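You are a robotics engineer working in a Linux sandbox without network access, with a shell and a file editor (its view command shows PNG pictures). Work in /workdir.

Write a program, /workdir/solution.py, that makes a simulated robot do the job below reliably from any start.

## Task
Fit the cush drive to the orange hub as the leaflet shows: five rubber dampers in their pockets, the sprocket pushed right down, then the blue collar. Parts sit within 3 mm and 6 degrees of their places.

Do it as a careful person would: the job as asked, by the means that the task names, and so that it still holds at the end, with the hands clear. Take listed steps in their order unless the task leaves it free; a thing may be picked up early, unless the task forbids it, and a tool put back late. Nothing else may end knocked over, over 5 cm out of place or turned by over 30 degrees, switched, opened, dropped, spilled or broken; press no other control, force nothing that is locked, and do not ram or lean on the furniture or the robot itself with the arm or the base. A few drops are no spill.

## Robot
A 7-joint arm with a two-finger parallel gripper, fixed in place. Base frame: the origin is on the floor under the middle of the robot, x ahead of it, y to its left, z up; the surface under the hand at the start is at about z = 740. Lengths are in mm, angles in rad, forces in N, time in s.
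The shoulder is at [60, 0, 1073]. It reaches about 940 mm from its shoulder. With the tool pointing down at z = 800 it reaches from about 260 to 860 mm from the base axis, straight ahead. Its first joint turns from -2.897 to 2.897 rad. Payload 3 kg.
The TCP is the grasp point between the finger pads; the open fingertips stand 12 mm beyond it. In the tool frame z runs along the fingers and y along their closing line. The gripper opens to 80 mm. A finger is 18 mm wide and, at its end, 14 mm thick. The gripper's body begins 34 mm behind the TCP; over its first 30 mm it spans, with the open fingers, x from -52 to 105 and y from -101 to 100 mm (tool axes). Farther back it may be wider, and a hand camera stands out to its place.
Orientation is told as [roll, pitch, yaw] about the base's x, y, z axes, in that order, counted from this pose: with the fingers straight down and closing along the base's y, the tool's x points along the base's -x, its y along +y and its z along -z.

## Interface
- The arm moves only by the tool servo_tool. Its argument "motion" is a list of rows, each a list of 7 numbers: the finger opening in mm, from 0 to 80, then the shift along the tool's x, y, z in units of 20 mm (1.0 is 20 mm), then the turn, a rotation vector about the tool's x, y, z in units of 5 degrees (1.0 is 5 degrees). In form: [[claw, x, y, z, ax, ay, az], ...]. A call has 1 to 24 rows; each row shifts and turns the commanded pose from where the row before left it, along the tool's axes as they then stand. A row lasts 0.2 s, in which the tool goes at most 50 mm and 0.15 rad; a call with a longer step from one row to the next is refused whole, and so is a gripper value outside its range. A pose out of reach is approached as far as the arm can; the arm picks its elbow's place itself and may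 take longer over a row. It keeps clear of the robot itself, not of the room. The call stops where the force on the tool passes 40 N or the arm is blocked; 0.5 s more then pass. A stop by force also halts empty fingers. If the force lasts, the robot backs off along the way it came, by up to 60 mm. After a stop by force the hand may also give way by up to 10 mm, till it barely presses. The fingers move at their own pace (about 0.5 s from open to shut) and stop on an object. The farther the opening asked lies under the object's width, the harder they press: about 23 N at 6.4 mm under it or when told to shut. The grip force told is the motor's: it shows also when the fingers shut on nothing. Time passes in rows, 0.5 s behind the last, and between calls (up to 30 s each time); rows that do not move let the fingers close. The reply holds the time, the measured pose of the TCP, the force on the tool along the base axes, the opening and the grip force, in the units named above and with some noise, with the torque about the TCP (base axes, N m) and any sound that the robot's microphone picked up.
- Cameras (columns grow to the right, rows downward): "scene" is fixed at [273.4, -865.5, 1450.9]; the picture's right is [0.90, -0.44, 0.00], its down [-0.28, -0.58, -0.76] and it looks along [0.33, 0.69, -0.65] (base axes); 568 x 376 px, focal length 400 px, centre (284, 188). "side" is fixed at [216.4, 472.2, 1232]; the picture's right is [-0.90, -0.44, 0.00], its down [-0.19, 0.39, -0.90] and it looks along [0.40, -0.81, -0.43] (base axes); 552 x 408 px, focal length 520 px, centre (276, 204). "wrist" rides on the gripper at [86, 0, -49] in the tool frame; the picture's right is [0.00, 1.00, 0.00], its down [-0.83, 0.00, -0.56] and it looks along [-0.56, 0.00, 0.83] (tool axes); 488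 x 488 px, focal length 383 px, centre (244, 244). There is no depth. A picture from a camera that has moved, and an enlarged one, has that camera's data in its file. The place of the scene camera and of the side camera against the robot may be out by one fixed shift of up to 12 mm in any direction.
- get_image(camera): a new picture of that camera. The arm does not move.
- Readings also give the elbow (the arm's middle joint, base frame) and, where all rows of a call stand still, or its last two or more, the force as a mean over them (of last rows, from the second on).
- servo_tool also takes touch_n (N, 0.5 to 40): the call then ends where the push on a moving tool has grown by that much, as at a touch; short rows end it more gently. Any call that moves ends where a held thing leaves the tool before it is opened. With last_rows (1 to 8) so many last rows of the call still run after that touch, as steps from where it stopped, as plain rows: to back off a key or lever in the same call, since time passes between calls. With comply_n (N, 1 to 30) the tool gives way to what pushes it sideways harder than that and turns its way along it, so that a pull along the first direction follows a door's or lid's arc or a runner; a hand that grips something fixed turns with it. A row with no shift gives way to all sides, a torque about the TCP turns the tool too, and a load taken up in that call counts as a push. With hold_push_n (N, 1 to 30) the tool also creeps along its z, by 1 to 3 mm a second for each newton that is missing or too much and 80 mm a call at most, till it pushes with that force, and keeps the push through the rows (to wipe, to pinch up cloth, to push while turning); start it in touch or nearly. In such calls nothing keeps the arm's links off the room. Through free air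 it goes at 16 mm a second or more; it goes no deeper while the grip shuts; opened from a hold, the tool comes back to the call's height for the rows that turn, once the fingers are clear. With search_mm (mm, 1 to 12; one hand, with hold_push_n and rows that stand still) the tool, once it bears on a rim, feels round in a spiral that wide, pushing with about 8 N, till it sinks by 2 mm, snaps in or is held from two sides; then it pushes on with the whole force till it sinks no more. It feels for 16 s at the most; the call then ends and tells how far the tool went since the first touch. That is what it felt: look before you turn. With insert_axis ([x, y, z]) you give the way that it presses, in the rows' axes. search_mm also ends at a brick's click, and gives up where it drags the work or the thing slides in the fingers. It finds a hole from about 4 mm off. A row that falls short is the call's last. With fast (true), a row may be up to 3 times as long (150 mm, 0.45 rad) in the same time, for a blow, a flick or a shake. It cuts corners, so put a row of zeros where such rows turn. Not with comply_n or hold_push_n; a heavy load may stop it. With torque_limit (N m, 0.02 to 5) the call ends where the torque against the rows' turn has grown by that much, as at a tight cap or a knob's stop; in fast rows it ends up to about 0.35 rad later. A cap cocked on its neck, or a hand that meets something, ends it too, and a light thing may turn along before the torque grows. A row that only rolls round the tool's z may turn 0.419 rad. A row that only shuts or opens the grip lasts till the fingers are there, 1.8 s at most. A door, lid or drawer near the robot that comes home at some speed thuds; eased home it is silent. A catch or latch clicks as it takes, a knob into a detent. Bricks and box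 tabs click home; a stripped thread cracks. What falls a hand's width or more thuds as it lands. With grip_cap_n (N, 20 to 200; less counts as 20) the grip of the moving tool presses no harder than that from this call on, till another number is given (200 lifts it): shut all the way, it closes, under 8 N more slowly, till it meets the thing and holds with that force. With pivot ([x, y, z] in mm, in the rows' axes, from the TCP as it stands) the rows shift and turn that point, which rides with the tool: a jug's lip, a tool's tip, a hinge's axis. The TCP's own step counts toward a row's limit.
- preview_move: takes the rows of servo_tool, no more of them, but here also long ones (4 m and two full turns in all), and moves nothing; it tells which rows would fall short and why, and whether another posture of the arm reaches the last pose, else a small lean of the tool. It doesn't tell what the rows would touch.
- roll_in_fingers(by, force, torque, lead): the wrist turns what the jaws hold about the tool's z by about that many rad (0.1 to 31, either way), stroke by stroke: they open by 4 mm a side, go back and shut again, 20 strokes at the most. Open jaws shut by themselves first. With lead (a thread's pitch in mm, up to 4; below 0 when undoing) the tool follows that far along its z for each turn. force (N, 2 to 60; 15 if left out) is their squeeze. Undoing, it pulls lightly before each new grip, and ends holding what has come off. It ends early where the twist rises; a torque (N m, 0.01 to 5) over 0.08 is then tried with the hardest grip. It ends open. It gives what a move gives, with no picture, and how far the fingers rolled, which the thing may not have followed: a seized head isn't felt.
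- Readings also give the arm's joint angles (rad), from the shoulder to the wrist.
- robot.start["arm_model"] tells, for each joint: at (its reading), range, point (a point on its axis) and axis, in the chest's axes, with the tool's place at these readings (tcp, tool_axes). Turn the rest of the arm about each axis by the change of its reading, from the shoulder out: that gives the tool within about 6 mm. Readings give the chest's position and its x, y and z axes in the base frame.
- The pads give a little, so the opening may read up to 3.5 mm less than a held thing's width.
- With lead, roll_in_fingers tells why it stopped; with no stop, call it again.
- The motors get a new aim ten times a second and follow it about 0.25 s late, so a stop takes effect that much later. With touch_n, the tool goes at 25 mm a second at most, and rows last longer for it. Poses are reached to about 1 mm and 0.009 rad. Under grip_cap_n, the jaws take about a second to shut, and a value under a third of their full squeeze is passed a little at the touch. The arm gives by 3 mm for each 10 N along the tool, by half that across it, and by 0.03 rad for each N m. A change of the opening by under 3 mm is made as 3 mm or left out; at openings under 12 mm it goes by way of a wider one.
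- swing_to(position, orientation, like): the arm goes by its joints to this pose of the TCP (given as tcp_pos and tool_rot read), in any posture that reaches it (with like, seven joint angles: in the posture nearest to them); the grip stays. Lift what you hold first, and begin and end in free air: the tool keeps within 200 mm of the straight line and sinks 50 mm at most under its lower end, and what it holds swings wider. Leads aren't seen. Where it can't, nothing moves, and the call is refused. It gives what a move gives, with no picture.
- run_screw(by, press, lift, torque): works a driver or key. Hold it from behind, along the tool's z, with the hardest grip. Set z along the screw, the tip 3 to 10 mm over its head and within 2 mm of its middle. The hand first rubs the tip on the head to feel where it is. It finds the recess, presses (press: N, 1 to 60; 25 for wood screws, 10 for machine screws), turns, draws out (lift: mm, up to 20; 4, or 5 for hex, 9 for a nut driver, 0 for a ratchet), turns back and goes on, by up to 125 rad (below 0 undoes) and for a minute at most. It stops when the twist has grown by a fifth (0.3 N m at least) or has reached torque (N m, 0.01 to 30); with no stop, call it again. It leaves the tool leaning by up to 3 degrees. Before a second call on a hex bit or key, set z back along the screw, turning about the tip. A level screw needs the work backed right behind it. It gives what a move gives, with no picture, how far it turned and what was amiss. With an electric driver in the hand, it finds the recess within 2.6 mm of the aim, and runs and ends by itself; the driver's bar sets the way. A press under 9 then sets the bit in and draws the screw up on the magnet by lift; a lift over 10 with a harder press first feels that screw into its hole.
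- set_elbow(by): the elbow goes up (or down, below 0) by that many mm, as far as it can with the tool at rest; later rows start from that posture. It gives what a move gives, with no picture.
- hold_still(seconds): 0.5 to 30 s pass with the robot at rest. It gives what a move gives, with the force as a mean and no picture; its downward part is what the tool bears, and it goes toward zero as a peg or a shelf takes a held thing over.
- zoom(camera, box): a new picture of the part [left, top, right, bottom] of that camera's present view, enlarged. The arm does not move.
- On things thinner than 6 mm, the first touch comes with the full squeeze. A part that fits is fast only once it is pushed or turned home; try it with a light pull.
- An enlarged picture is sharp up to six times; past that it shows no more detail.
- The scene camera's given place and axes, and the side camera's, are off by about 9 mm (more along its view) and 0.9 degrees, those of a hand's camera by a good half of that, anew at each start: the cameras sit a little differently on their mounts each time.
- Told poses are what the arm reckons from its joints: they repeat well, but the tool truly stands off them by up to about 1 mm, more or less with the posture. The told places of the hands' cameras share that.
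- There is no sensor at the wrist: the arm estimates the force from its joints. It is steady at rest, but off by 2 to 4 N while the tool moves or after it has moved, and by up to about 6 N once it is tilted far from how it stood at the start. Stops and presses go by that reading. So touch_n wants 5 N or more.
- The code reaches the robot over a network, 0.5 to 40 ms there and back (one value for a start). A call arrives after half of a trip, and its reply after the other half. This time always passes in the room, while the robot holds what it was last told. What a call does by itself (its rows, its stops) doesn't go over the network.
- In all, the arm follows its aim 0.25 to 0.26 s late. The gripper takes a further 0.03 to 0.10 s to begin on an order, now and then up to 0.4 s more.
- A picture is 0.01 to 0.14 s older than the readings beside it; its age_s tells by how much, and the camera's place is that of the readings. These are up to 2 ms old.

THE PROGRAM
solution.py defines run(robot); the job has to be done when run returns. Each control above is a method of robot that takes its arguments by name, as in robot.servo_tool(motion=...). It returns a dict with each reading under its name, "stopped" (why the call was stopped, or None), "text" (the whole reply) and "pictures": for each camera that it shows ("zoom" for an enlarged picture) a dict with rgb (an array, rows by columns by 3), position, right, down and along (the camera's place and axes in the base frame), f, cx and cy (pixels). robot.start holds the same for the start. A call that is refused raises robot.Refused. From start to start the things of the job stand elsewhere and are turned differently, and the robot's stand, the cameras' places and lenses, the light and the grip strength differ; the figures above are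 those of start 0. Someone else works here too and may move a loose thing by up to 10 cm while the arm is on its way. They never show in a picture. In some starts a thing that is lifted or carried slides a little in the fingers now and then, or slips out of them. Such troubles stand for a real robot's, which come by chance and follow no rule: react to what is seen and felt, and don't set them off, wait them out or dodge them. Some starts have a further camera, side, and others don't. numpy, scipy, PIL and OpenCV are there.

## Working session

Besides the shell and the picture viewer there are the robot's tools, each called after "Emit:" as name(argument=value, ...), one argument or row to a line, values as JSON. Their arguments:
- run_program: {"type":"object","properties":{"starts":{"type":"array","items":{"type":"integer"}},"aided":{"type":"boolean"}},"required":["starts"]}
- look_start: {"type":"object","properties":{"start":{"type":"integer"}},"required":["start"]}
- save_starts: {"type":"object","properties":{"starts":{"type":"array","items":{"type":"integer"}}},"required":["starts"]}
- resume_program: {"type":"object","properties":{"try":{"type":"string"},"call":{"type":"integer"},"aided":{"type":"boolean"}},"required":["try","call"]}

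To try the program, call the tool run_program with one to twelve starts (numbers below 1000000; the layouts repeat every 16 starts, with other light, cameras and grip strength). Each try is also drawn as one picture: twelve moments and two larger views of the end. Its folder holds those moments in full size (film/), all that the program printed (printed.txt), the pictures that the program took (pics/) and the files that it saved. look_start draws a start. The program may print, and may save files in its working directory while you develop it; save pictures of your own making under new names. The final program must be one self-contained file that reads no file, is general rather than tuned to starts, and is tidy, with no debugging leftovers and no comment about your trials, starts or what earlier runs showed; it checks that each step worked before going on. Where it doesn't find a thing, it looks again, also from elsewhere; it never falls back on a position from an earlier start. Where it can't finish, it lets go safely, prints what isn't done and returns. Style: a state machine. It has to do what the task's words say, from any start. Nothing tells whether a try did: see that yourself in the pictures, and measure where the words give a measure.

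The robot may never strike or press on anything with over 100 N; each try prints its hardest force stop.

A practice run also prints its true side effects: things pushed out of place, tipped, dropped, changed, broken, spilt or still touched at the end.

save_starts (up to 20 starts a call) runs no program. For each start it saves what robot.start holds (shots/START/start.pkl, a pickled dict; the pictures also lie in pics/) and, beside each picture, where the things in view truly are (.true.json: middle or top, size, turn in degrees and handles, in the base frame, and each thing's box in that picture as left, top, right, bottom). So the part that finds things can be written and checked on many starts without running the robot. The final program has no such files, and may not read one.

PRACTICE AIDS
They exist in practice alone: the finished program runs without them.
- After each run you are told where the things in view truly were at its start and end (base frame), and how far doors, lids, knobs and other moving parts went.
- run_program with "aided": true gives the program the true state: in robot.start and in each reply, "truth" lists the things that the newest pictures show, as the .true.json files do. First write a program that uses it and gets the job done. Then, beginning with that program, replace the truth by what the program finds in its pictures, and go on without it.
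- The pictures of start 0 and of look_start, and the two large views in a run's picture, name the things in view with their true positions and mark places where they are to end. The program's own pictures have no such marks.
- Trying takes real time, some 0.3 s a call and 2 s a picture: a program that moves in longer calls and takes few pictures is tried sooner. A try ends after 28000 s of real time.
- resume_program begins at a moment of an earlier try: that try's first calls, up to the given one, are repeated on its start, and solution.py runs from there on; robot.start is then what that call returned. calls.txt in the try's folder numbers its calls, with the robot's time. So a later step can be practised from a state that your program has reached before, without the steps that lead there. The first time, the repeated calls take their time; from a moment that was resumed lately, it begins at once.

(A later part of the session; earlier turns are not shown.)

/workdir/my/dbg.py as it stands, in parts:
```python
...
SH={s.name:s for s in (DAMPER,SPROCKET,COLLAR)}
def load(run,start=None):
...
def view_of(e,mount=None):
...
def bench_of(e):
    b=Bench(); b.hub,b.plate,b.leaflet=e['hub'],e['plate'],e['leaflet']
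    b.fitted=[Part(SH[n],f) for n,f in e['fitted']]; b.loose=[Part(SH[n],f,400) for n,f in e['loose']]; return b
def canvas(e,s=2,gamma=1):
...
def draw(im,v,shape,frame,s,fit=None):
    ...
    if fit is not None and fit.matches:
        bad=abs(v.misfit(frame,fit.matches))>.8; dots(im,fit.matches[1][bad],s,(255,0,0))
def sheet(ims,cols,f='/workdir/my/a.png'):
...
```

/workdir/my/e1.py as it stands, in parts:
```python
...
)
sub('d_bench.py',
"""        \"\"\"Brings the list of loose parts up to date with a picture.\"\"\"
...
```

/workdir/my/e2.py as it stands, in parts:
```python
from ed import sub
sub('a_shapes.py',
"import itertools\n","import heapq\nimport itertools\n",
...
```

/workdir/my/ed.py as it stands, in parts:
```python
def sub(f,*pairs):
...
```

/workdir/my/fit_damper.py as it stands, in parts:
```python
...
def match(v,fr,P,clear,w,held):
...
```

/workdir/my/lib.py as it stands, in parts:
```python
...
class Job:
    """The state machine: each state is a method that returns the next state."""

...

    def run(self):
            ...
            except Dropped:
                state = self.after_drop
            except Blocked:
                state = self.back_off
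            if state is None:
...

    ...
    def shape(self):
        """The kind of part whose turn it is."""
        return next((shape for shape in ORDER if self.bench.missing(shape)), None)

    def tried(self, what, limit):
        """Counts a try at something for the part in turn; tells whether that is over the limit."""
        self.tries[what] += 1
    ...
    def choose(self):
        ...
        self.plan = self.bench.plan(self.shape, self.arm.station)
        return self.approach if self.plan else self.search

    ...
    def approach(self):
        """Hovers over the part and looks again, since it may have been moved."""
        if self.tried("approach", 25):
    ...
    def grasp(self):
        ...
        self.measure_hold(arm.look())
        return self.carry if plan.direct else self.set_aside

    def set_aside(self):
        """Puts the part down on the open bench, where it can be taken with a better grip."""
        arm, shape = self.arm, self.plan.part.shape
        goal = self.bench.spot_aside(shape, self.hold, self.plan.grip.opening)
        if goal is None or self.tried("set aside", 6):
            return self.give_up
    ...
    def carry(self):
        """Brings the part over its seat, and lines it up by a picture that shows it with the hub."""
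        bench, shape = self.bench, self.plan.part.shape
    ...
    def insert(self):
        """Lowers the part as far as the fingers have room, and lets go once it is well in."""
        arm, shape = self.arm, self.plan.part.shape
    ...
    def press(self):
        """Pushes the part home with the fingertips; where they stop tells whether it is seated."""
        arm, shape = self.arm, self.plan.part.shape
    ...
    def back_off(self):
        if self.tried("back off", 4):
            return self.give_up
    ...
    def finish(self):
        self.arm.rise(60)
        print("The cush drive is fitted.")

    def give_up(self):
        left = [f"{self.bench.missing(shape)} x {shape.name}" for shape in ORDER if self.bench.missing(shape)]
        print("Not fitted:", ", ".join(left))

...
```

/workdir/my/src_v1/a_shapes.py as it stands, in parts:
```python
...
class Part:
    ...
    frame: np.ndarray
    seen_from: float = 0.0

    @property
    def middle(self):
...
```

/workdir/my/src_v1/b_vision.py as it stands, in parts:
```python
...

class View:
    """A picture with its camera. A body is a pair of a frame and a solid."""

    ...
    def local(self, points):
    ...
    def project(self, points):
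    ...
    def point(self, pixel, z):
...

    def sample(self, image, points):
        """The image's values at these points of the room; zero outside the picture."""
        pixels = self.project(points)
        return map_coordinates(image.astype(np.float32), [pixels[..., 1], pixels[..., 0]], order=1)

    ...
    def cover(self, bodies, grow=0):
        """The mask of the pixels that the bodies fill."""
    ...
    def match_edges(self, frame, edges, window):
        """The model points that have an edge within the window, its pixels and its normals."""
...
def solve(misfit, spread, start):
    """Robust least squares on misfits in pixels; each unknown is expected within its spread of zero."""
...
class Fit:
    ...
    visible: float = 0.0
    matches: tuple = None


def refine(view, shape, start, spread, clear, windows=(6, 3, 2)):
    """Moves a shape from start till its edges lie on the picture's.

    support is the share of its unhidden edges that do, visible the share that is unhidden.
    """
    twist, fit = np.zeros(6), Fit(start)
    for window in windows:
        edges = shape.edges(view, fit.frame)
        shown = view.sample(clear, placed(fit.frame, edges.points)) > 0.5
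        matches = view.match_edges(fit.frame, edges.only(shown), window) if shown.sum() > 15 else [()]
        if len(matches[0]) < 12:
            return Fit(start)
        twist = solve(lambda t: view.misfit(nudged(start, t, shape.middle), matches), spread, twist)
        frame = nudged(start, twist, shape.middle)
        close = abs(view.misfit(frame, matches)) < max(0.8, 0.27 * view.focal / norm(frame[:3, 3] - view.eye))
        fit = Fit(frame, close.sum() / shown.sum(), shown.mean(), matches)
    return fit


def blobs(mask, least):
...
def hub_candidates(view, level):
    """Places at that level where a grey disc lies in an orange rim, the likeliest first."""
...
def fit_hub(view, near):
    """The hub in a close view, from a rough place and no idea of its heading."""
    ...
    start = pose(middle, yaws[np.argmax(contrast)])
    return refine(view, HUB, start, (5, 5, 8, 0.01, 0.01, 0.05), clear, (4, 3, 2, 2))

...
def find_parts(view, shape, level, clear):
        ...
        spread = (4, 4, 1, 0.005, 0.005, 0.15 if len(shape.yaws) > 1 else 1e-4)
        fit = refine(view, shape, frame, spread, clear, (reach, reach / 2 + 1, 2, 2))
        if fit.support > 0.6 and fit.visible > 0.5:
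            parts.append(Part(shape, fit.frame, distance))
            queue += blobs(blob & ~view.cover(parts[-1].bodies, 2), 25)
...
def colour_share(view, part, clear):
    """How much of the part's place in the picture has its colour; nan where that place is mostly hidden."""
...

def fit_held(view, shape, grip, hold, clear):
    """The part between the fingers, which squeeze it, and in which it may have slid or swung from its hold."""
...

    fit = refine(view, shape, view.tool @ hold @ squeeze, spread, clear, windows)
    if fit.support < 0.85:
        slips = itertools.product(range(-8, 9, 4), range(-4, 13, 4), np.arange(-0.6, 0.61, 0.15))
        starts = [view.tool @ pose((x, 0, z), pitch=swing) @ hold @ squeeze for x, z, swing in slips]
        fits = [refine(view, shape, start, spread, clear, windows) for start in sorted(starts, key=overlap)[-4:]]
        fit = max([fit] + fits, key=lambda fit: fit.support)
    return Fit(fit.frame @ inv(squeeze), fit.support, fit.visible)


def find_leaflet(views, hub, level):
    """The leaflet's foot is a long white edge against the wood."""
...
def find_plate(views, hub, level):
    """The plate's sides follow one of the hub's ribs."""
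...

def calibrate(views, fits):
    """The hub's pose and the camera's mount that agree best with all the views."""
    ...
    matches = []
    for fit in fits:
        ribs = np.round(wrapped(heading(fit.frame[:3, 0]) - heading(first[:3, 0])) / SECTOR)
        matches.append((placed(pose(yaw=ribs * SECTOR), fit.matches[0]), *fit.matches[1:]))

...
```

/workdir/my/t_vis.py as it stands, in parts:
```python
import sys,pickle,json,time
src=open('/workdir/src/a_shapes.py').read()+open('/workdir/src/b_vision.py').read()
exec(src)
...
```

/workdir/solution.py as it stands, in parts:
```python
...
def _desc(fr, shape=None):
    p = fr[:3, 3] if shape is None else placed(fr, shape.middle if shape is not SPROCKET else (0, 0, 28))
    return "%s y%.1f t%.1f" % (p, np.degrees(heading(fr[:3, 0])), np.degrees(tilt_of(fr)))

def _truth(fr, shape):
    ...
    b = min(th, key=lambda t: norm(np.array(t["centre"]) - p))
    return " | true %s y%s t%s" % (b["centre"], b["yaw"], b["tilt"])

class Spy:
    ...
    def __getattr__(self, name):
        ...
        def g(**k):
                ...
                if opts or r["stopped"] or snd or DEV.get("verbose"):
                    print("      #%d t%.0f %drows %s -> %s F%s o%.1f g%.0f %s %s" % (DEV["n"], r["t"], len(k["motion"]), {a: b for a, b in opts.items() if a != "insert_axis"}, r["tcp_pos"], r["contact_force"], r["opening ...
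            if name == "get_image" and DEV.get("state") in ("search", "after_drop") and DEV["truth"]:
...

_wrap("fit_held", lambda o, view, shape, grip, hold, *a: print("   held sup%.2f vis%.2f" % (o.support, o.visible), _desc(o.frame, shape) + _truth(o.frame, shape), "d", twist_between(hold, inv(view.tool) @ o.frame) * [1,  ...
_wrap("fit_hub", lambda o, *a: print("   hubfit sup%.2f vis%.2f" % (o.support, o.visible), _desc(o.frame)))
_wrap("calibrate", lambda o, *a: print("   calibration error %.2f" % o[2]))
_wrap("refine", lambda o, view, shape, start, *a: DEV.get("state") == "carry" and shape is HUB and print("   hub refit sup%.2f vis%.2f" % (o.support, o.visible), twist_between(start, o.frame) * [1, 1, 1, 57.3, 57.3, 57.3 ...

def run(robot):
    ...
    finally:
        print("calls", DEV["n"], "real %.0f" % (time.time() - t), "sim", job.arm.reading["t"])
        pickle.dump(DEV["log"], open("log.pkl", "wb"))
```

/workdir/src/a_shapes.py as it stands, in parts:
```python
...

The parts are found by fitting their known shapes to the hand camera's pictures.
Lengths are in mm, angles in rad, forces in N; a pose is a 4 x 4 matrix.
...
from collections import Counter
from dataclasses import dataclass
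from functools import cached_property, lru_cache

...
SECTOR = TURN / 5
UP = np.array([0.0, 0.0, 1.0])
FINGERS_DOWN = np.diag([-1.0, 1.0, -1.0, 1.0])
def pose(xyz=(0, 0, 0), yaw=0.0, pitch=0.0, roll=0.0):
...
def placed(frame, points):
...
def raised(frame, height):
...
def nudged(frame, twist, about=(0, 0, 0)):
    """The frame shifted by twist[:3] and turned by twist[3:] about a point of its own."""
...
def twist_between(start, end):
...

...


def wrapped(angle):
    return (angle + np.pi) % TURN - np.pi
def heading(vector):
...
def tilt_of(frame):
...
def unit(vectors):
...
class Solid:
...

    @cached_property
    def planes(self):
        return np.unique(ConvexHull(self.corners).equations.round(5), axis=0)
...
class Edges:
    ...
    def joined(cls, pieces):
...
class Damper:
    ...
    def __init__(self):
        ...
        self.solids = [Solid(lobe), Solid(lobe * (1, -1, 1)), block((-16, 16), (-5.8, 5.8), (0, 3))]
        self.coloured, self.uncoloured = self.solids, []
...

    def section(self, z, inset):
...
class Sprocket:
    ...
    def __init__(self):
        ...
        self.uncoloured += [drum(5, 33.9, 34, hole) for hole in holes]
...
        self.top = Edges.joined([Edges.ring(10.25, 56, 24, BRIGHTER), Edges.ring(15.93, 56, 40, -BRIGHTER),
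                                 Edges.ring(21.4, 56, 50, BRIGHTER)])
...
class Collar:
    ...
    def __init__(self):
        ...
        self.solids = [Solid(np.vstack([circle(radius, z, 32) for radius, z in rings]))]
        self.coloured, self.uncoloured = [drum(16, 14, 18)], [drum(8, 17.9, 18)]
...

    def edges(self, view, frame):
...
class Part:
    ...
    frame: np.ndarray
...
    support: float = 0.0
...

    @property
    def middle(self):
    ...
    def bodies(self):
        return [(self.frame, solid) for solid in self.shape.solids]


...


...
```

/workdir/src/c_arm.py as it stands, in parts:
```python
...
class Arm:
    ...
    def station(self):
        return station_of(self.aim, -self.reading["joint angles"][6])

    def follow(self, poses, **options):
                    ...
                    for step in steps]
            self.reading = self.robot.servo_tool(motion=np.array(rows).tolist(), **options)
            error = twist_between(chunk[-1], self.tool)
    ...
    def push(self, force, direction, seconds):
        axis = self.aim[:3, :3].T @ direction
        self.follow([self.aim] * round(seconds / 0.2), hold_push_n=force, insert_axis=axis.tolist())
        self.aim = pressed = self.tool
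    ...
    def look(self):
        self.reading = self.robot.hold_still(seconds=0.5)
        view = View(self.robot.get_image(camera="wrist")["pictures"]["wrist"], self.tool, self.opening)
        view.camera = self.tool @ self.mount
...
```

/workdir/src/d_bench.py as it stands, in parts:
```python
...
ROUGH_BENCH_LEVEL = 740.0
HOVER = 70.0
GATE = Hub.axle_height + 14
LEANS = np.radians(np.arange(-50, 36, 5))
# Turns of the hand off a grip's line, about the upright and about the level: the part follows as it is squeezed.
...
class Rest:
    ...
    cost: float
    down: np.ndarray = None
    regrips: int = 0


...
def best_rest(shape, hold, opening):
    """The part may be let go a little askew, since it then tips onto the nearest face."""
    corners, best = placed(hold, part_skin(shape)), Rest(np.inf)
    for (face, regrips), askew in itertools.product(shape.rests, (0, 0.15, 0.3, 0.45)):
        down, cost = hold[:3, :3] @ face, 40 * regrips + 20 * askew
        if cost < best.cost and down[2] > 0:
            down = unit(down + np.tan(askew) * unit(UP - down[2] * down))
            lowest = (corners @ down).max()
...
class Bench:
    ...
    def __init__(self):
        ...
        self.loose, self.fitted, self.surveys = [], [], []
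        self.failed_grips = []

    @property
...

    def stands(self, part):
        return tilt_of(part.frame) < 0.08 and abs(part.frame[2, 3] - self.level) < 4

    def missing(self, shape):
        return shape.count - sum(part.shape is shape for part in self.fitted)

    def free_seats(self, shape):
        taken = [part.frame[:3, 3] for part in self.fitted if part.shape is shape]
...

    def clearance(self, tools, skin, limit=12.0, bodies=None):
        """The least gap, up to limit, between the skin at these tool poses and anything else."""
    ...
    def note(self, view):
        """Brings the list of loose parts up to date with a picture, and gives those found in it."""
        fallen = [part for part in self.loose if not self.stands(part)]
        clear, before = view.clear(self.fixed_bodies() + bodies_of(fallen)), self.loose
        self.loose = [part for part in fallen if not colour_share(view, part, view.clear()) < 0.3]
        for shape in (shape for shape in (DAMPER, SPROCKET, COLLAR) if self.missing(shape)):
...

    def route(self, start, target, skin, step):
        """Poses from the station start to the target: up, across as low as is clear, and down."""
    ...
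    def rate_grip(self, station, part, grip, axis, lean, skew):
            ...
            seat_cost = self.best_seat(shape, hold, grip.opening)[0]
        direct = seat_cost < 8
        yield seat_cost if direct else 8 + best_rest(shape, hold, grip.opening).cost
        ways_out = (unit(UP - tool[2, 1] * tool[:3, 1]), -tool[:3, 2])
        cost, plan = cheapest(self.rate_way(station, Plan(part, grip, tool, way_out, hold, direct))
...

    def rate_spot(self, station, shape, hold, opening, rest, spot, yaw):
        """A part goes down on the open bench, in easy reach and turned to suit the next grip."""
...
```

```bash
cd /workdir; cat > my/e3.py <<'E'
from ed import sub
sub('a_shapes.py',
"""def wrapped(angle):""","""def alike(first, second, distance, angle):
    twist = twist_between(first, second)
    return norm(twist[:3]) < distance and norm(twist[3:]) < angle


def wrapped(angle):""",
"""    seen_from: float = 0.0

""","""    seen_from: float = np.inf
    support: float = 0.0
    examined: bool = False

""",
"""        return [(self.frame, solid) for solid in self.shape.solids]
""","""        return [(self.frame, solid) for solid in self.shape.solids]


def bodies_of(parts):
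    return [body for part in parts for body in part.bodies]


def turned_over(shape, frame):
    return frame @ pose((0, 0, shape.height), roll=np.pi)
""",
"""        self.coloured, self.uncoloured = self.solids, []
""","""        self.coloured, self.uncoloured = self.solids, []
        self.dots = np.vstack([solid.skin(10) for solid in self.solids[:2]])
""",
"""        self.top = Edges.joined(""","""        dots = np.vstack([circle(radius, 34, 30) for radius in (40, 47, 57, 66, 70)])
        self.dots = dots[[min(solid.distance(dot[None], 1) for solid in self.uncoloured) > 0.5 for dot in dots]]
        self.top = Edges.joined(""",
"""[drum(16, 14, 18)], [drum(8, 17.9, 18)]
""","""[drum(16, 14, 18)], [drum(8, 17.9, 18)]
        self.dots = np.vstack([circle(15.5, z, 20) for z in (0, 9, 18)])
""")
sub('b_vision.py',
"""class View:
""","""FAR = 1e4


class View:
""",
"""    @cached_property
    def colours(self):""","""    def depth(self, bodies):
        \"\"\"How far each pixel sees till it meets one of the bodies.\"\"\"
        depth = np.full(self.rgb.shape[:2], FAR)
        for frame, solid in bodies:
            rows, columns = np.nonzero(self.cover([(frame, solid)]))
            camera = inv(frame) @ self.camera
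            rays = np.c_[(np.c_[columns, rows] - self.centre) / self.focal, np.ones(len(rows))]
            closing = -rays @ (solid.planes[:, :3] @ camera[:3, :3]).T
            entry = np.where(closing > 0, solid.planes @ camera[:, 3] / np.maximum(closing, 1e-9), 0).max(1)
            depth[rows, columns] = np.minimum(depth[rows, columns], entry)
        return depth

    def shows(self, depth, points):
        return self.sample(depth, points, order=0) > self.local(points)[..., 2] - 3

    @cached_property
    def colours(self):""",
"""    def sample(self, image, points):""","""    def sample(self, image, points, order=1):""",
"[pixels[..., 1], pixels[..., 0]], order=1)","[pixels[..., 1], pixels[..., 0]], order=order)",
"""    matches: tuple = None


def refine(view, shape, start, spread, clear, windows=(6, 3, 2)):
    \"\"\"Moves a shape from start till its edges lie on the picture's.

    support is the share of its unhidden edges that do, visible the share that is unhidden.
    \"\"\"
    twist, fit = np.zeros(6), Fit(start)
    for window in windows:
        edges = shape.edges(view, fit.frame)
        shown = view.sample(clear, placed(fit.frame, edges.points)) > 0.5
        matches = view.match_edges(fit.frame, edges.only(shown), window) if shown.sum() > 15 else [()]
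        if len(matches[0]) < 12:
            return Fit(start)
        twist = solve(lambda t: view.misfit(nudged(start, t, shape.middle), matches), spread, twist)
        frame = nudged(start, twist, shape.middle)
        close = abs(view.misfit(frame, matches)) < max(0.8, 0.27 * view.focal / norm(frame[:3, 3] - view.eye))
        fit = Fit(frame, close.sum() / shown.sum(), shown.mean(), matches)
    return fit
""","""    matches: dict = None


def refine(depths, shape, start, spread, windows):
    \"\"\"Moves a shape from start till its edges lie on the pictures'; depths tells how far each view sees.

    support is the share of the unhidden edges that do, visible the share that is unhidden.
    \"\"\"
    def misfit(twist):
        frame = nudged(start, twist, shape.middle)
        return np.concatenate([view.misfit(frame, match) for view, match in matches.items()])

    twist, fit = np.zeros(6), Fit(start)
    for window in windows:
        matches, shown = {}, []
        for view, depth in depths.items():
            edges = shape.edges(view, fit.frame)
            free = view.shows(depth, placed(fit.frame, edges.points))
            shown.extend(free)
            if free.sum() > 15:
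                matches[view] = view.match_edges(fit.frame, edges.only(free), window)
        if sum(len(match[0]) for match in matches.values()) < 12:
            return Fit(start)
        twist = solve(misfit, spread, twist)
        tolerance = max(0.8, *(0.27 * view.focal / norm(start[:3, 3] - view.eye) for view in matches))
        support = (abs(misfit(twist)) < tolerance).sum() / sum(shown)
        fit = Fit(nudged(start, twist, shape.middle), support, np.mean(shown), matches)
    return fit
""",
"return refine(view, HUB, start, (5, 5, 8, 0.01, 0.01, 0.05), clear, (4, 3, 2, 2))",
"return refine({view: FAR * clear}, HUB, start, (5, 5, 8, 0.01, 0.01, 0.05), (4, 3, 2, 2))",
"fit = refine(view, shape, frame, spread, clear, (reach, reach / 2 + 1, 2, 2))",
"fit = refine({view: FAR * clear}, shape, frame, spread, (reach, reach / 2 + 1, 2, 2))",
"Part(shape, fit.frame, distance))","Part(shape, fit.frame, distance, fit.support))",
"""    fit = refine(view, shape, view.tool @ hold @ squeeze, spread, clear, windows)
""","""    def web_seen(frame):
        return evidence[view.cover([(frame, shape.solids[2])])].sum()

    depths = {view: FAR * clear}
    fit = refine(depths, shape, view.tool @ hold @ squeeze, spread, windows)
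""",
"""        fits = [refine(view, shape, start, spread, clear, windows) for start in sorted(starts, key=overlap)[-4:]]
        fit = max([fit] + fits, key=lambda fit: fit.support)
    return Fit(fit.frame @ inv(squeeze), fit.support, fit.visible)
""","""        fits = [refine(depths, shape, start, spread, windows) for start in sorted(starts, key=overlap)[-4:]]
        fit = max([fit] + fits, key=lambda fit: fit.support)
    if shape is DAMPER and fit.support > 0.6 and upside_down(view, fit.frame, evidence):
        fit = refine(depths, shape, turned_over(shape, fit.frame), spread, windows)
    return Fit(fit.frame @ inv(squeeze), fit.support, fit.visible)


def fit_fallen(views, guess, level, bodies, look_alikes):
    \"\"\"A part that lies any way up near the guess: the pose that keeps it inside its colour in all the views.\"\"\"
    shape, rng = guess.shape, np.random.default_rng(0)
    depths = {view: view.depth(bodies) * view.clear() for view in views}
    evidence = {view: np.where(view.colours[shape.colour] & ~view.cover(look_alikes, 2), 1.0,
                               np.where(view.colours[shape.colour] | view.colours["dark"], 0.2, -1.0))
                for view in views}

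    def score(clouds):
        seen = sum(view.sample(evidence[view], clouds) * view.shows(depths[view], clouds) for view in views)
        return np.where(clouds[..., 2] > level - 2, seen, -len(views)).mean(-1)

    def random_turns(count, spread):
        return Rotation.from_rotvec(rng.normal(0, spread, (count, 3))).as_matrix()

    def scores(turns, middles):
        return score(dots @ np.swapaxes(turns, -1, -2) + middles[..., None, :])

    dots, steps = shape.dots - shape.middle, np.arange(-84, 85, 7)
    ball = 0.7 * (random_turns(40, 2) @ rng.choice(dots, 40)[..., None])[..., 0]
    spots = np.array(list(itertools.product(steps, steps, range(9, 190, 7)))) + np.append(guess.middle[:2], level)
    turns = random_turns(4000, 2)
    middles = spots[score(spots[:, None] + ball).argmax()] + rng.normal(0, 2, (len(turns), 3))
    best = np.argsort(scores(turns, middles))[-30:]
    turns, middles = turns[best], middles[best]
    for stride in np.geomspace(1, 0.1, 14):
        rivals = (np.concatenate([[turns], random_turns(900, 0.2 * stride).reshape(30, -1, 3, 3) @ turns]),
                  np.concatenate([[middles], rng.normal(middles, 5 * stride, (30, 30, 3))]))
        best = scores(*rivals).argmax(0)
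        turns, middles = (rival[best, np.arange(30)] for rival in rivals)
    depths = {view: depth * ~view.cover(look_alikes, 1) for view, depth in depths.items()}
    fits = []
    for k in np.argsort(scores(turns, middles))[-8:]:
        start = pose(middles[k] - turns[k] @ shape.middle)
        start[:3, :3] = turns[k]
        if shape is not SPROCKET and start[:3, 2] @ guess.frame[:3, 2] < 0:
            start = turned_over(shape, start)
        fits.append(refine(depths, shape, start, (4, 4, 4, 0.15, 0.15, 0.15), (6, 4, 3, 2, 2)))
    return max(fits, key=lambda fit: fit.support * min(fit.visible, 0.4))
""",
"""    def web_seen(frame):
        return evidence[view.cover([(frame, shape.solids[2])])].sum()

""","",
"""def fit_held(""","""def upside_down(view, frame, evidence):
    \"\"\"Whether the background, seen through a damper's slot, puts the web at the slot's other end.\"\"\"
    lobes = view.cover([(frame, lobe) for lobe in DAMPER.solids[:2]], 3)
    web, other = (view.cover([(way, DAMPER.solids[2])]) & ~lobes for way in (frame, turned_over(DAMPER, frame)))
    return evidence[other].sum() - evidence[web].sum() > 0.4 * (web ^ other).sum() + 40


def fit_held(""",
"""    for fit in fits:
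        ribs =""","""    for view, fit in zip(views, fits):
        points, pixels, normals = fit.matches[view]
        ribs =""",
"""        matches.append((placed(pose(yaw=ribs * SECTOR), fit.matches[0]), *fit.matches[1:]))""",
"""        matches.append((placed(pose(yaw=ribs * SECTOR), points), pixels, normals))""")
sub('d_bench.py',
"""        self.failed_grips = []
""","""        self.failed_grips, self.detour_cost = [], DETOUR_COST
""",
"""HOVER = 70.0
""","""HOVER = 70.0
DETOUR_COST = 8.0
""",
"""    def stands(self, part):
        return tilt_of(part.frame) < 0.08 and abs(part.frame[2, 3] - self.level) < 4

""","",
"""    def free_seats(self, shape):""","""    def unseen(self, shape):
        return sum(part.shape is shape for part in self.loose) < self.missing(shape)

    def free_seats(self, shape):""",
"""    def clearance(self,""","""    def look_alikes(self, shape):
        \"\"\"The known bodies that may show the colour of this shape.\"\"\"
        return [(frame, solid) for frame, solid in self.bodies()
                if solid not in HUB.body + SPROCKET.solids and (shape is COLLAR or solid not in PLATE)
                and (shape is DAMPER or solid not in DAMPER.solids + [HUB.axle])]

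    def clearance(self,""",
"""        fallen = [part for part in self.loose if not self.stands(part)]
""","""        fallen = [part for part in self.loose if part.examined]
""",
"""    def route(self,""","""    def strays(self, view, shape):
        \"\"\"Guesses of parts, where patches of this shape's colour belong to nothing known; the largest first.\"\"\"
        colour = view.colours[shape.colour] & view.clear(self.look_alikes(shape))
        on_hub = view.cover([(self.hub, HUB.body[0])] + bodies_of(self.fitted))
        found = []
        for blob, pixel in blobs(cv2.morphologyEx(colour.astype(np.uint8), cv2.MORPH_OPEN, np.ones((4, 4))), 40):
            level = self.level + HUB.height * (on_hub[blob].mean() > 0.5)
            guess = Part(shape, pose(view.point(pixel, level + shape.middle[2]) - shape.middle))
            share = blob.sum() / max(1, view.cover(guess.bodies).sum())
            if 0.15 < share < 2.5 and norm(guess.middle - view.eye) < 600 and 300 < radius_of(guess.middle) < 950:
                found.append((share, guess))
        return [guess for _, guess in sorted(found, key=lambda item: -item[0])]

    def route(self,""",
"""        direct = seat_cost < 8
        yield seat_cost if direct else 8 + best_rest(shape, hold, grip.opening).cost
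""","""        direct = seat_cost < np.inf
        yield min(seat_cost, DETOUR_COST) if direct else self.detour_cost + best_rest(shape, hold, grip.opening).cost
""")
s=open('/workdir/src/d_bench.py').read()
s=s[:s.index("    def rate_spot(")]+'''    def open_spots(self, near):
        """Places on the bare bench, with costs that favour room, easy reach and a short way from near."""
        for turn, radius in itertools.product(np.arange(-0.8, 0.81, 0.1), range(380, 731, 50)):
            spot = around_shoulder(azimuth_of(self.hub[:3, 3]) + turn, radius, self.level)
            if max(view.sample(view.colours["wood"], spot + circle(75)).mean() for view in self.surveys) > 0.75:
                room = min(solid.distance(placed(inv(frame), [spot + 10 * UP]), 150) for frame, solid in self.bodies())
                yield (150 - room) / 15 + abs(radius - 580) / 100 + norm(spot - near) / 400, spot

    def rate_spot(self, station, shape, hold, opening, rest, cost, spot, yaw):
        """A part goes down turned to suit the next grip; one that must be turned further, side on to the arm."""
        yield cost + 3 * abs(np.cos(yaw)) * (rest.regrips > 0)
        pitch, roll = -np.arcsin(rest.down[0]), np.arctan2(-rest.down[1], rest.down[2])
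        tool = pose(spot, azimuth_of(spot) + yaw, pitch, roll) @ FINGERS_DOWN
        skin = np.vstack([hand_skin(opening), placed(hold, part_skin(shape))])
        tool = raised(tool, self.level - placed(tool, skin)[:, 2].min())
        yield effort(tool)
        if shape is DAMPER and not rest.regrips:
            yield abs(wrapped(heading(-(tool @ hold)[:3, 0]) - azimuth_of(spot) + 0.25))
        way = [raised(tool, up) for up in (1, 30, 60)]
        yield required(self.clearance(way, HAND_SKIN) > 5 and self.clearance(way, skin) > 0.5)
        yield required(self.route(station, way[1], skin, 30) is not None)
        return tool

    def spot_aside(self, station, shape, hold, opening, rest):
        """The tool pose that puts the held part down in that rest, or None."""
        return cheapest(self.rate_spot(station, shape, hold, opening, rest, cost, spot, yaw)
                        for cost, spot in self.open_spots(tool_at(station)[:3, 3]) for yaw in np.arange(-2, 3.6, 0.25))
'''
open('/workdir/src/d_bench.py','w').write(s)
E
cd my; python3 e3.py; cat > ../src/e_job.py <<'E'


# ----------------------------------------------------------------------- job

ORDER = (DAMPER, SPROCKET, COLLAR)
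STATE_LIMIT = 600
# Yaw past the hub's azimuth, distance, lean and sideways offset of the views that calibrate the camera.
CALIBRATION_VIEWS = ((0.0, 240, 0.0, 0), (-1.3, 250, -0.2, 60), (0.3, 280, -0.35, -60),
                     (1.5, 230, 0.17, 40), (2.9, 250, -0.15, -40))
# Yaws past its azimuth from which a fallen part is looked at.
EXAMINING_YAWS = (-1.6, -0.3, 1.0, 2.2, 3.3)
# Where a part is tried about its seat, in turn, if it does not go in: x, y and yaw.
FEEL_OFFSETS = ((0, 0, 0), (0, 0, 0), (-1.2, 0, 0), (1.2, 0, 0), (0, 1.2, 0.02), (0, -1.2, -0.02))


class Job:
    """The state machine: each state is a method that returns the next state."""

    def __init__(self, robot):
        self.arm, self.bench = Arm(robot), Bench()
        self.plan = self.hold = self.seat = self.guess = None
        self.lookouts, self.bare_spots, self.push_ends = [], [], []
        self.tries = Counter()

    def run(self):
        state = self.find_hub
        for _ in range(STATE_LIMIT):
            try:
                state = state()
            except Dropped:
                state = self.after_drop
            except Blocked:
                state = self.back_off
            if state is None:
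                return
        self.give_up()

    # -- helpers

    @property
    def shape(self):
        """The kind of part whose turn it is."""
        return next((shape for shape in ORDER if self.bench.missing(shape)), None)

    def tried(self, what, limit):
        """Counts a try at something for the part in turn; tells whether that is over the limit."""
        self.tries[what] += 1
        return self.tries[what] > limit

    def way_to(self, target):
        if self.hold is None:
            return self.bench.route(self.arm.station, target, hand_skin(80), 40)
        skin = np.vstack([hand_skin(self.plan.grip.opening), placed(self.hold, part_skin(self.shape))])
        return self.bench.route(self.arm.station, target, skin, 30)

    def travel(self, way):
        if way is None or not self.arm.follow(way):
            raise Blocked
        self.arm.raise_elbow()

    def look_from(self, *tools):
        """A picture from the first of these poses that the arm can get to, or None."""
        for tool in tools:
            way = self.way_to(tool)
            if way is not None:
                self.travel(way)
                return self.arm.look()
        return None

    def overview(self, azimuth):
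        return hand_pose(around_shoulder(azimuth, 420, self.bench.level + 380), azimuth)

    def views_of(self, spot, yaw, distance, leans):
        tools = [self.arm.viewpoint(spot, azimuth_of(spot) + yaw, distance, lean) for lean in leans]
        return [tool for tool in tools if effort(tool) < 12]

    def plan_search(self, near):
        """Lists where to look: at that place, over the whole bench, then all round the hub."""
        centre = np.append(self.bench.hub[:2, 3], self.bench.level)
        spots = [np.append(near[:2], centre[2]), *(centre + circle(170, 0, 6))]
        close = [self.views_of(spot, 0, 360, (-0.4, -0.2, 0, 0.2)) for spot in spots]
        wide = [[self.overview(azimuth_of(centre) + turn)] for turn in (0, -0.45, 0.45, 0.9, -0.9)]
        self.lookouts, self.bare_spots = close[:1] + wide + close[1:], []

    def measure_hold(self):
        """Finds how the part sits between the fingers; gives the picture if it shows that."""
        view, shape = self.arm.look(), self.shape
        clear = view.clear(bodies_of(part for part in self.bench.fitted + self.bench.loose if part.shape is shape))
        fit = fit_held(view, shape, self.plan.grip, self.hold, clear)
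        if fit.support < 0.62:
            return None
        self.hold = inv(view.tool) @ fit.frame
        return view

    def let_go(self):
        self.hold = None
        self.arm.set_claw(self.plan.grip.opening)

    def carry_aside(self):
        """Brings the held part over the open bench; gives the rest that it will take there."""
        arm, opening = self.arm, self.plan.grip.opening
        rest = best_rest(self.shape, self.hold, opening) or Rest(0, -arm.tool[2, :3], 1)
        tool = self.bench.spot_aside(arm.station, self.shape, self.hold, opening, rest)
        self.travel(None if tool is None else self.way_to(raised(tool, 30)))
        return rest

    def put_down(self):
        """Lowers the held part till it touches, and lets go; gives its pose."""
        arm = self.arm
        lowest = placed(arm.aim @ self.hold, part_skin(self.shape))[:, 2].min()
        arm.line(raised(arm.aim, self.bench.level - 5 - lowest), 4, touch_n=6)
        frame = arm.tool @ self.hold
        self.let_go()
        arm.rise(50)
        return frame

    # -- states

    def find_hub(self):
        top = ROUGH_BENCH_LEVEL + HUB.height
        hints = [azimuth_of(spot) for view in self.arm.fixed_views()
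                 for spot in hub_candidates(view, top) if radius_of(spot) < 900]
        here = self.arm.station[0]
        for azimuth in hints[:2] + sorted(np.arange(-2.0, 2.1, 0.5), key=lambda a: abs(a - here)):
            view = self.look_from(self.overview(azimuth))
            for spot in hub_candidates(view, top) if view else []:
                fit = fit_hub(view, spot)
                if fit.support > 0.5 and fit.visible > 0.7:
                    self.bench.hub = fit.frame
                    self.bench.surveys = [view]
                    return self.survey
        return self.give_up

    def survey(self):
        bench = self.bench
        for turn in (-0.45, 0.45):
            view = self.look_from(self.overview(azimuth_of(bench.hub[:3, 3]) + turn))
            bench.surveys += [view] if view else []
        bench.plate = find_plate(bench.surveys, bench.hub, bench.level)
        bench.leaflet = find_leaflet(bench.surveys, bench.hub, bench.level)
        return self.calibrate

    def calibrate(self):
        """Views of the hub from all round give its place and the hand camera's true mount."""
        bench, arm = self.bench, self.arm
        centre, views, fits = bench.hub[:3, 3], [], []
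        for yaw, distance, lean, side in CALIBRATION_VIEWS:
            yaw += azimuth_of(centre) + 0.2 * self.tries["calibrate"]
            view = self.look_from(arm.viewpoint(centre, yaw, distance, lean, side))
            fit = fit_hub(view, centre) if view else Fit(None)
            if fit.support > 0.5:
                views.append(view)
                fits.append(fit)
        hub, mount, error = calibrate(views, fits) if len(views) > 3 else (None, None, np.inf)
        if error > 0.7 + 0.3 * self.tries["calibrate"]:
            return self.give_up if self.tried("calibrate", 3) else self.calibrate
        bench.hub, arm.mount = hub, mount
        for view in bench.surveys + views:
            view.camera = view.tool @ mount
        bench.plate = find_plate(bench.surveys, hub, bench.level)
        bench.leaflet = find_leaflet(bench.surveys + views, hub, bench.level)
        for view in bench.surveys + views:
            bench.note(view)
        self.plan_search(centre)
        return self.choose

    def choose(self):
        bench = self.bench
        if self.shape is None:
            return self.finish
        if bench.unseen(self.shape) and self.lookouts:
            return self.search
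        self.plan = bench.plan(self.shape, self.arm.station)
        if self.plan:
            return self.approach
        if self.tried("search", 2):
            return self.give_up
        bench.loose = [part for part in bench.loose if part.shape is not self.shape]
        self.plan_search(bench.hub[:3, 3])
        return self.search

    def search(self):
        """Looks from the next place for parts that are not accounted for."""
        bench = self.bench
        self.arm.claw = 80
        view = self.look_from(*self.lookouts.pop(0))
        if view:
            bench.note(view)
            for guess in bench.strays(view, self.shape) if bench.unseen(self.shape) else []:
                if all(norm((guess.middle - spot)[:2]) > 60 for spot in self.bare_spots):
                    self.guess = guess
                    return self.examine
        return self.choose

    def examine(self):
        """Looks at a fallen part from several sides, to find how it lies."""
        bench, shape, spot = self.bench, self.shape, self.guess.middle
        self.arm.claw = 80
        views = [self.look_from(*self.views_of(spot, yaw, 250, (0.1, -0.1, -0.3, -0.5))) for yaw in EXAMINING_YAWS]
        views = [view for view in views if view]
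        fit = Fit(None)
        if len(views) > 1:
            fit = fit_fallen(views, self.guess, bench.level, bench.bodies(), bench.look_alikes(shape))
        if fit.support < 0.55 or fit.visible < 0.15:
            self.bare_spots.append(spot)
            return self.choose
        self.seat = next((seat for seat in bench.free_seats(shape) if alike(fit.frame, seat, 14, 0.35)), None)
        if self.seat is not None and not self.tried("push in", 2):
            return self.press
        bench.loose.append(Part(shape, fit.frame, examined=True))
        return self.choose

    def approach(self):
        """Hovers over the part and looks again, since it may have been moved."""
        bench, arm = self.bench, self.arm
        if self.tried("approach", 40):
            return self.give_up
        arm.claw = self.plan.grip.opening
        self.travel(self.way_to(self.plan.backed(HOVER)))
        known, spot = len(bench.loose), self.plan.part.middle
        found = bench.note(arm.look())
        plan = bench.plan(self.shape, arm.station)
        if plan is None or (len(bench.loose) < known and bench.unseen(self.shape)):
            self.plan_search(spot)
            return self.choose
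        self.plan, part = plan, plan.part
        if not alike(arm.aim, plan.backed(HOVER), 20, 0.3):
            return self.approach
        if part.examined or (part in found and part.seen_from < 230 and part.support > 0.75):
            self.tries["unclear"] = 0
            return self.grasp
        if not self.tried("unclear", 1):
            return self.approach
        bench.loose.remove(part)
        self.guess = part
        return self.examine

    def grasp(self):
        bench, arm, plan = self.bench, self.arm, self.plan
        arm.claw = plan.grip.opening
        arm.move(plan.backed(HOVER - 10))
        arm.move(plan.backed(35))
        held = arm.line(plan.tool, 4, touch_n=8) and arm.take_hold(plan.grip.width)
        bench.loose.remove(plan.part)
        self.plan_search(plan.part.middle)
        if not held:
            bench.failed_grips.append(plan.tool)
            self.let_go()
            arm.move(plan.backed(HOVER))
            bench.note(arm.look())
            return self.choose
        self.hold = inv(arm.tool) @ plan.tool @ plan.hold
        arm.move(plan.backed(40), 12)
        self.measure_hold()
        return self.carry if plan.direct else self.set_aside

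    def set_aside(self):
        """Puts the part down on the open bench, where it can be taken with a better grip."""
        bench, shape = self.bench, self.shape
        if self.tried("set aside", 12):
            return self.give_up
        rest, before = self.carry_aside(), self.hold
        if self.measure_hold() and not alike(before, self.hold, 10, 0.2):
            return self.set_aside
        part = Part(shape, self.put_down())
        bench.detour_cost += DETOUR_COST
        self.plan_search(part.middle)
        if rest.regrips:
            self.guess = part
            return self.examine
        bench.loose.append(Part(shape, pose(np.append(part.middle[:2], bench.level), heading(part.frame[:3, 0]))))
        return self.choose

    def carry(self):
        """Brings the part over its seat, and lines it up by a picture that shows it with the hub."""
        bench, shape, before = self.bench, self.shape, self.hold
        self.seat = bench.best_seat(shape, self.hold, self.plan.grip.opening)[1]
        if self.seat is None or not self.plan.direct or self.tried("carry", 9):
            self.tries["carry"] = 0
            return self.set_aside
        self.travel(self.way_to(raised(self.seat, bench.gate_over(self.seat)) @ inv(self.hold)))
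        view = self.measure_hold()
        if view is None:
            return self.set_aside
        if not alike(before, self.hold, 3, 0.08):
            return self.carry
        clear = view.clear(bodies_of([Part(shape, view.tool @ self.hold), *bench.fitted]), 5)
        fit = refine({view: FAR * clear}, HUB, bench.hub, (0.5, 0.5, 0.1, 1e-4, 1e-4, 0.002), (4, 2, 2))
        if fit.support > 0.5:
            self.seat = fit.frame @ inv(bench.hub) @ self.seat
        return self.insert

    def insert(self):
        """Lowers the part as far as the fingers have room, and lets go once it is well in."""
        arm, shape = self.arm, self.shape
        x, y, yaw = FEEL_OFFSETS[self.tries["insert"] % len(FEEL_OFFSETS)]
        if self.tried("insert", 20):
            return self.give_up
        fitting, seated = shape.fitting, self.seat @ pose((x, y, 0), yaw) @ inv(self.hold)
        skin = hand_skin(self.plan.grip.opening)
        lowest = next((up for up in np.arange(0, fitting.release, 0.5)
                       if self.bench.clearance([raised(seated, up)], skin) > 1), fitting.release - 1)
        arm.move(raised(seated, self.bench.gate_over(self.seat) - 4))
        arm.move(raised(seated, fitting.mouth + 6), 15)
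        arm.line(raised(seated, lowest), 3, touch_n=fitting.touch)
        if arm.tool[2, 3] - seated[2, 3] > fitting.release:
            arm.move(raised(seated, self.bench.gate_over(self.seat)), 12)
            return self.carry
        top = placed(arm.tool @ self.hold, part_skin(shape))[:, 2].max()
        self.let_go()
        arm.rise(max(5, top + 5 - placed(arm.tool, skin)[:, 2].min()), 10)
        return self.press

    def press(self):
        """Pushes the part home with the fingertips; where they stop tells whether it is seated."""
        arm, shape = self.arm, self.shape
        spot, tips = placed(self.seat, shape.fitting.push_point), fingertips(shape.fitting.push_opening)
        tool = hand_pose(spot, heading(-self.seat[:3, 0] if shape is DAMPER else -arm.aim[:3, 0]), shape.lean)
        tool = tool @ pose((0, 0, PAD_MIDDLE[2] - FINGERTIP))
        tool = raised(tool, spot[2] - placed(tool, tips)[:, 2].min())
        if norm((arm.aim - tool)[:3, 3]) > 50:
            self.travel(self.way_to(raised(tool, 30)))
        arm.set_claw(shape.fitting.push_opening)
        arm.move(raised(tool, max(15, placed(arm.aim, tips)[:, 2].min() - spot[2])))
        home, tolerance = (np.median(self.push_ends), 1.8) if self.push_ends else (0.0, 2.5)
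        for force in (20, 28):
            met = not arm.line(raised(tool, -6), 3, touch_n=7)
            end = (arm.push(force, -UP, 2.4) if met else arm.tool)[2, 3] - tool[2, 3]
            if end < home + tolerance:
                break
        arm.move(raised(tool, max(end, 0) + 20), 10)
        arm.claw = 80
        arm.move(raised(tool, GATE + 10))
        if abs(end - home) > tolerance:
            self.guess = Part(shape, raised(self.seat, end - home))
            return self.examine
        self.push_ends.append(end)
        return self.inspect

    def inspect(self):
        """A look at the hub confirms that the part stayed in its seat."""
        bench, view, part = self.bench, self.arm.look(), Part(self.shape, self.seat)
        if not colour_share(view, part, view.clear()) < 0.2:
            bench.fitted.append(part)
            bench.failed_grips, bench.detour_cost = [], DETOUR_COST
            self.tries.clear()
        bench.note(view)
        self.plan_search(part.middle)
        return self.choose

    def after_drop(self):
        self.plan_search(self.arm.tool[:3, 3])
        self.hold = None
        self.arm.rise(25)
        self.arm.claw = 80
        self.arm.rise(35)
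        return self.choose

    def back_off(self):
        if self.tried("back off", 6):
            return self.give_up
        self.arm.line(raised(self.arm.aim, 50))
        if self.hold is not None:
            return self.carry
        if self.plan:
            self.bench.failed_grips.append(self.plan.tool)
        return self.find_hub if self.arm.mount is CAMERA_MOUNT else self.choose

    def finish(self):
        self.arm.line(raised(self.arm.aim, 60))
        print("The cush drive is fitted.")

    def give_up(self):
        for step in (self.carry_aside, self.put_down):
            with suppress(Blocked, Dropped):
                if self.arm.held_width:
                    step()
        self.arm.held_width = None
        self.arm.line(raised(self.arm.aim, 60))
        left = [f"{self.bench.missing(shape)} x {shape.name}" for shape in ORDER if self.bench.missing(shape)]
        print("Not fitted:", ", ".join(left))


def run(robot):
    Job(robot).run()
E
cat > e4.py <<'E'
from ed import sub
sub('a_shapes.py',"from dataclasses import dataclass\n","from contextlib import suppress\nfrom dataclasses import dataclass\n")
sub('d_bench.py',
"""    down: np.ndarray = None
    regrips: int = 0
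""","""    down: np.ndarray
    regrips: int
""",
"""    \"\"\"The part may be let go a little askew, since it then tips onto the nearest face.\"\"\"
    corners, best = placed(hold, part_skin(shape)), Rest(np.inf)
""","""    \"\"\"The best rest for a part held like this, or None. Let go a little askew, it tips onto the nearest face.\"\"\"
    corners, along, best = placed(hold, part_skin(shape)), np.array([0, 0, 1]), None
""",
"""        if cost < best.cost and down[2] > 0:
            down = unit(down + np.tan(askew) * unit(UP - down[2] * down))""",
"""        if down[2] > 0 and (best is None or cost < best.cost):
            down = unit(down + np.tan(askew) * unit(along - down[2] * down))""",
"""        yield min(seat_cost, DETOUR_COST) if direct else self.detour_cost + best_rest(shape, hold, grip.opening).cost
""","""        if direct:
            yield min(seat_cost, DETOUR_COST)
        else:
            yield self.detour_cost
            rest = best_rest(shape, hold, grip.opening)
            yield rest.cost if rest else np.inf
""")
E
python3 e4.py
cat > ../src/z_dev.py <<'E'


# ================================================================ development recorder
import pickle, time, traceback, functools, builtins
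np.set_printoptions(precision=1, suppress=True, linewidth=200)
DEV = {"log": [], "n": 0, "truth": None, "job": None, "text": [], "notes": []}
def log(*a): DEV["text"].append(" ".join(str(x) for x in a))
def note(*a): log("!!", *a); DEV["notes"].append(" ".join(str(x) for x in a))

def _mid(fr, shape): return placed(fr, shape.middle if shape is not SPROCKET else (0, 0, 28))
def _desc(fr, shape=None):
    p = fr[:3, 3] if shape is None else _mid(fr, shape)
    return "%s y%.1f t%.1f" % (p, np.degrees(heading(fr[:3, 0])), np.degrees(tilt_of(fr)))

def _truth(fr, shape):
    th = [t for t in (DEV["truth"] or []) if shape.name in t["name"]]
    if not th: return ""
    b = min(th, key=lambda t: norm(np.array(t["centre"]) - _mid(fr, shape)))
    return " | true %s y%s t%s" % (b["centre"], b["yaw"], b["tilt"])

class Spy:
    def __init__(self, robot):
        self._r = robot; self.start = robot.start; self.Refused = robot.Refused
    def __getattr__(self, name):
        f = getattr(self._r, name)
        def g(**k):
            if name == "servo_tool" and "tamper" in DEV: k = DEV["tamper"](self, k)
            r = f(**k); DEV["n"] += 1
            if "truth" in r and name == "get_image": DEV["truth"] = r["truth"] if isinstance(r["truth"], list) else None
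            if name == "servo_tool":
                opts = {a: b for a, b in k.items() if a != "motion"}
                snd = [l for l in r["text"].split("\n") if "sound" in l or "heard" in l]
                if opts or r["stopped"] or snd or DEV.get("verbose"):
                    log("      #%d t%.0f %drows %s -> %s F%s o%.1f g%.0f %s %s" % (DEV["n"], r["t"], len(k["motion"]), {a: b for a, b in opts.items() if a != "insert_axis"}, r["tcp_pos"], r["contact_force"], r["opening"], r["gripper_force"], "touch" if "as much as" in (r["stopped"] or "") else (r["stopped"] or "")[:200], snd or ""))
            if name == "get_image":
                job = DEV["job"]
                DEV["log"].append(dict(n=DEV["n"], state=DEV.get("state"), camera=k["camera"], picture=r["pictures"][k["camera"]], tool=job.arm.tool, opening=job.arm.opening, truth=DEV["truth"], mount=job.arm.mount, hold=job.hold, hub=job.bench.hub, guess=job.guess and (job.guess.shape.name, job.guess.frame),
                    fitted=[(p.shape.name, p.frame) for p in job.bench.fitted], loose=[(p.shape.name, p.frame, p.examined) for p in job.bench.loose], leaflet=job.bench.leaflet, plate=job.bench.plate, grip=job.plan and (job.plan.part.shape.name, job.plan.part.shape.grips.index(job.plan.grip))))
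            return r
        return g

def _state(name):
    f = getattr(Job, name)
    @functools.wraps(f)
    def g(self):
        last = DEV.get("state"); DEV["state"] = name; t = time.process_time()
        r = self.arm.reading
        if name != "choose": log("[%s] #%d t%.0f j3=%.2f j5=%.2f j6=%.2f j7=%.2f o%.1f" % (name, DEV["n"], r["t"], *np.array(r["joint angles"])[[2, 4, 5, 6]], r["opening"]))
        if name in ("after_drop", "back_off", "give_up"): note("%s@%s#%d" % (name, last, DEV["n"]), self.shape and self.shape.name, "z%.0f" % r["tcp_pos"][2], "hub%.0f" % (norm(np.array(r["tcp_pos"][:2]) - self.bench.hub[:2, 3]) if self.bench.hub is not None else -1))
        DEV["counts"][name] += 1
        out = f(self)
        if name == "calibrate" or (name == "search" and not self.bench.unseen(self.shape)):
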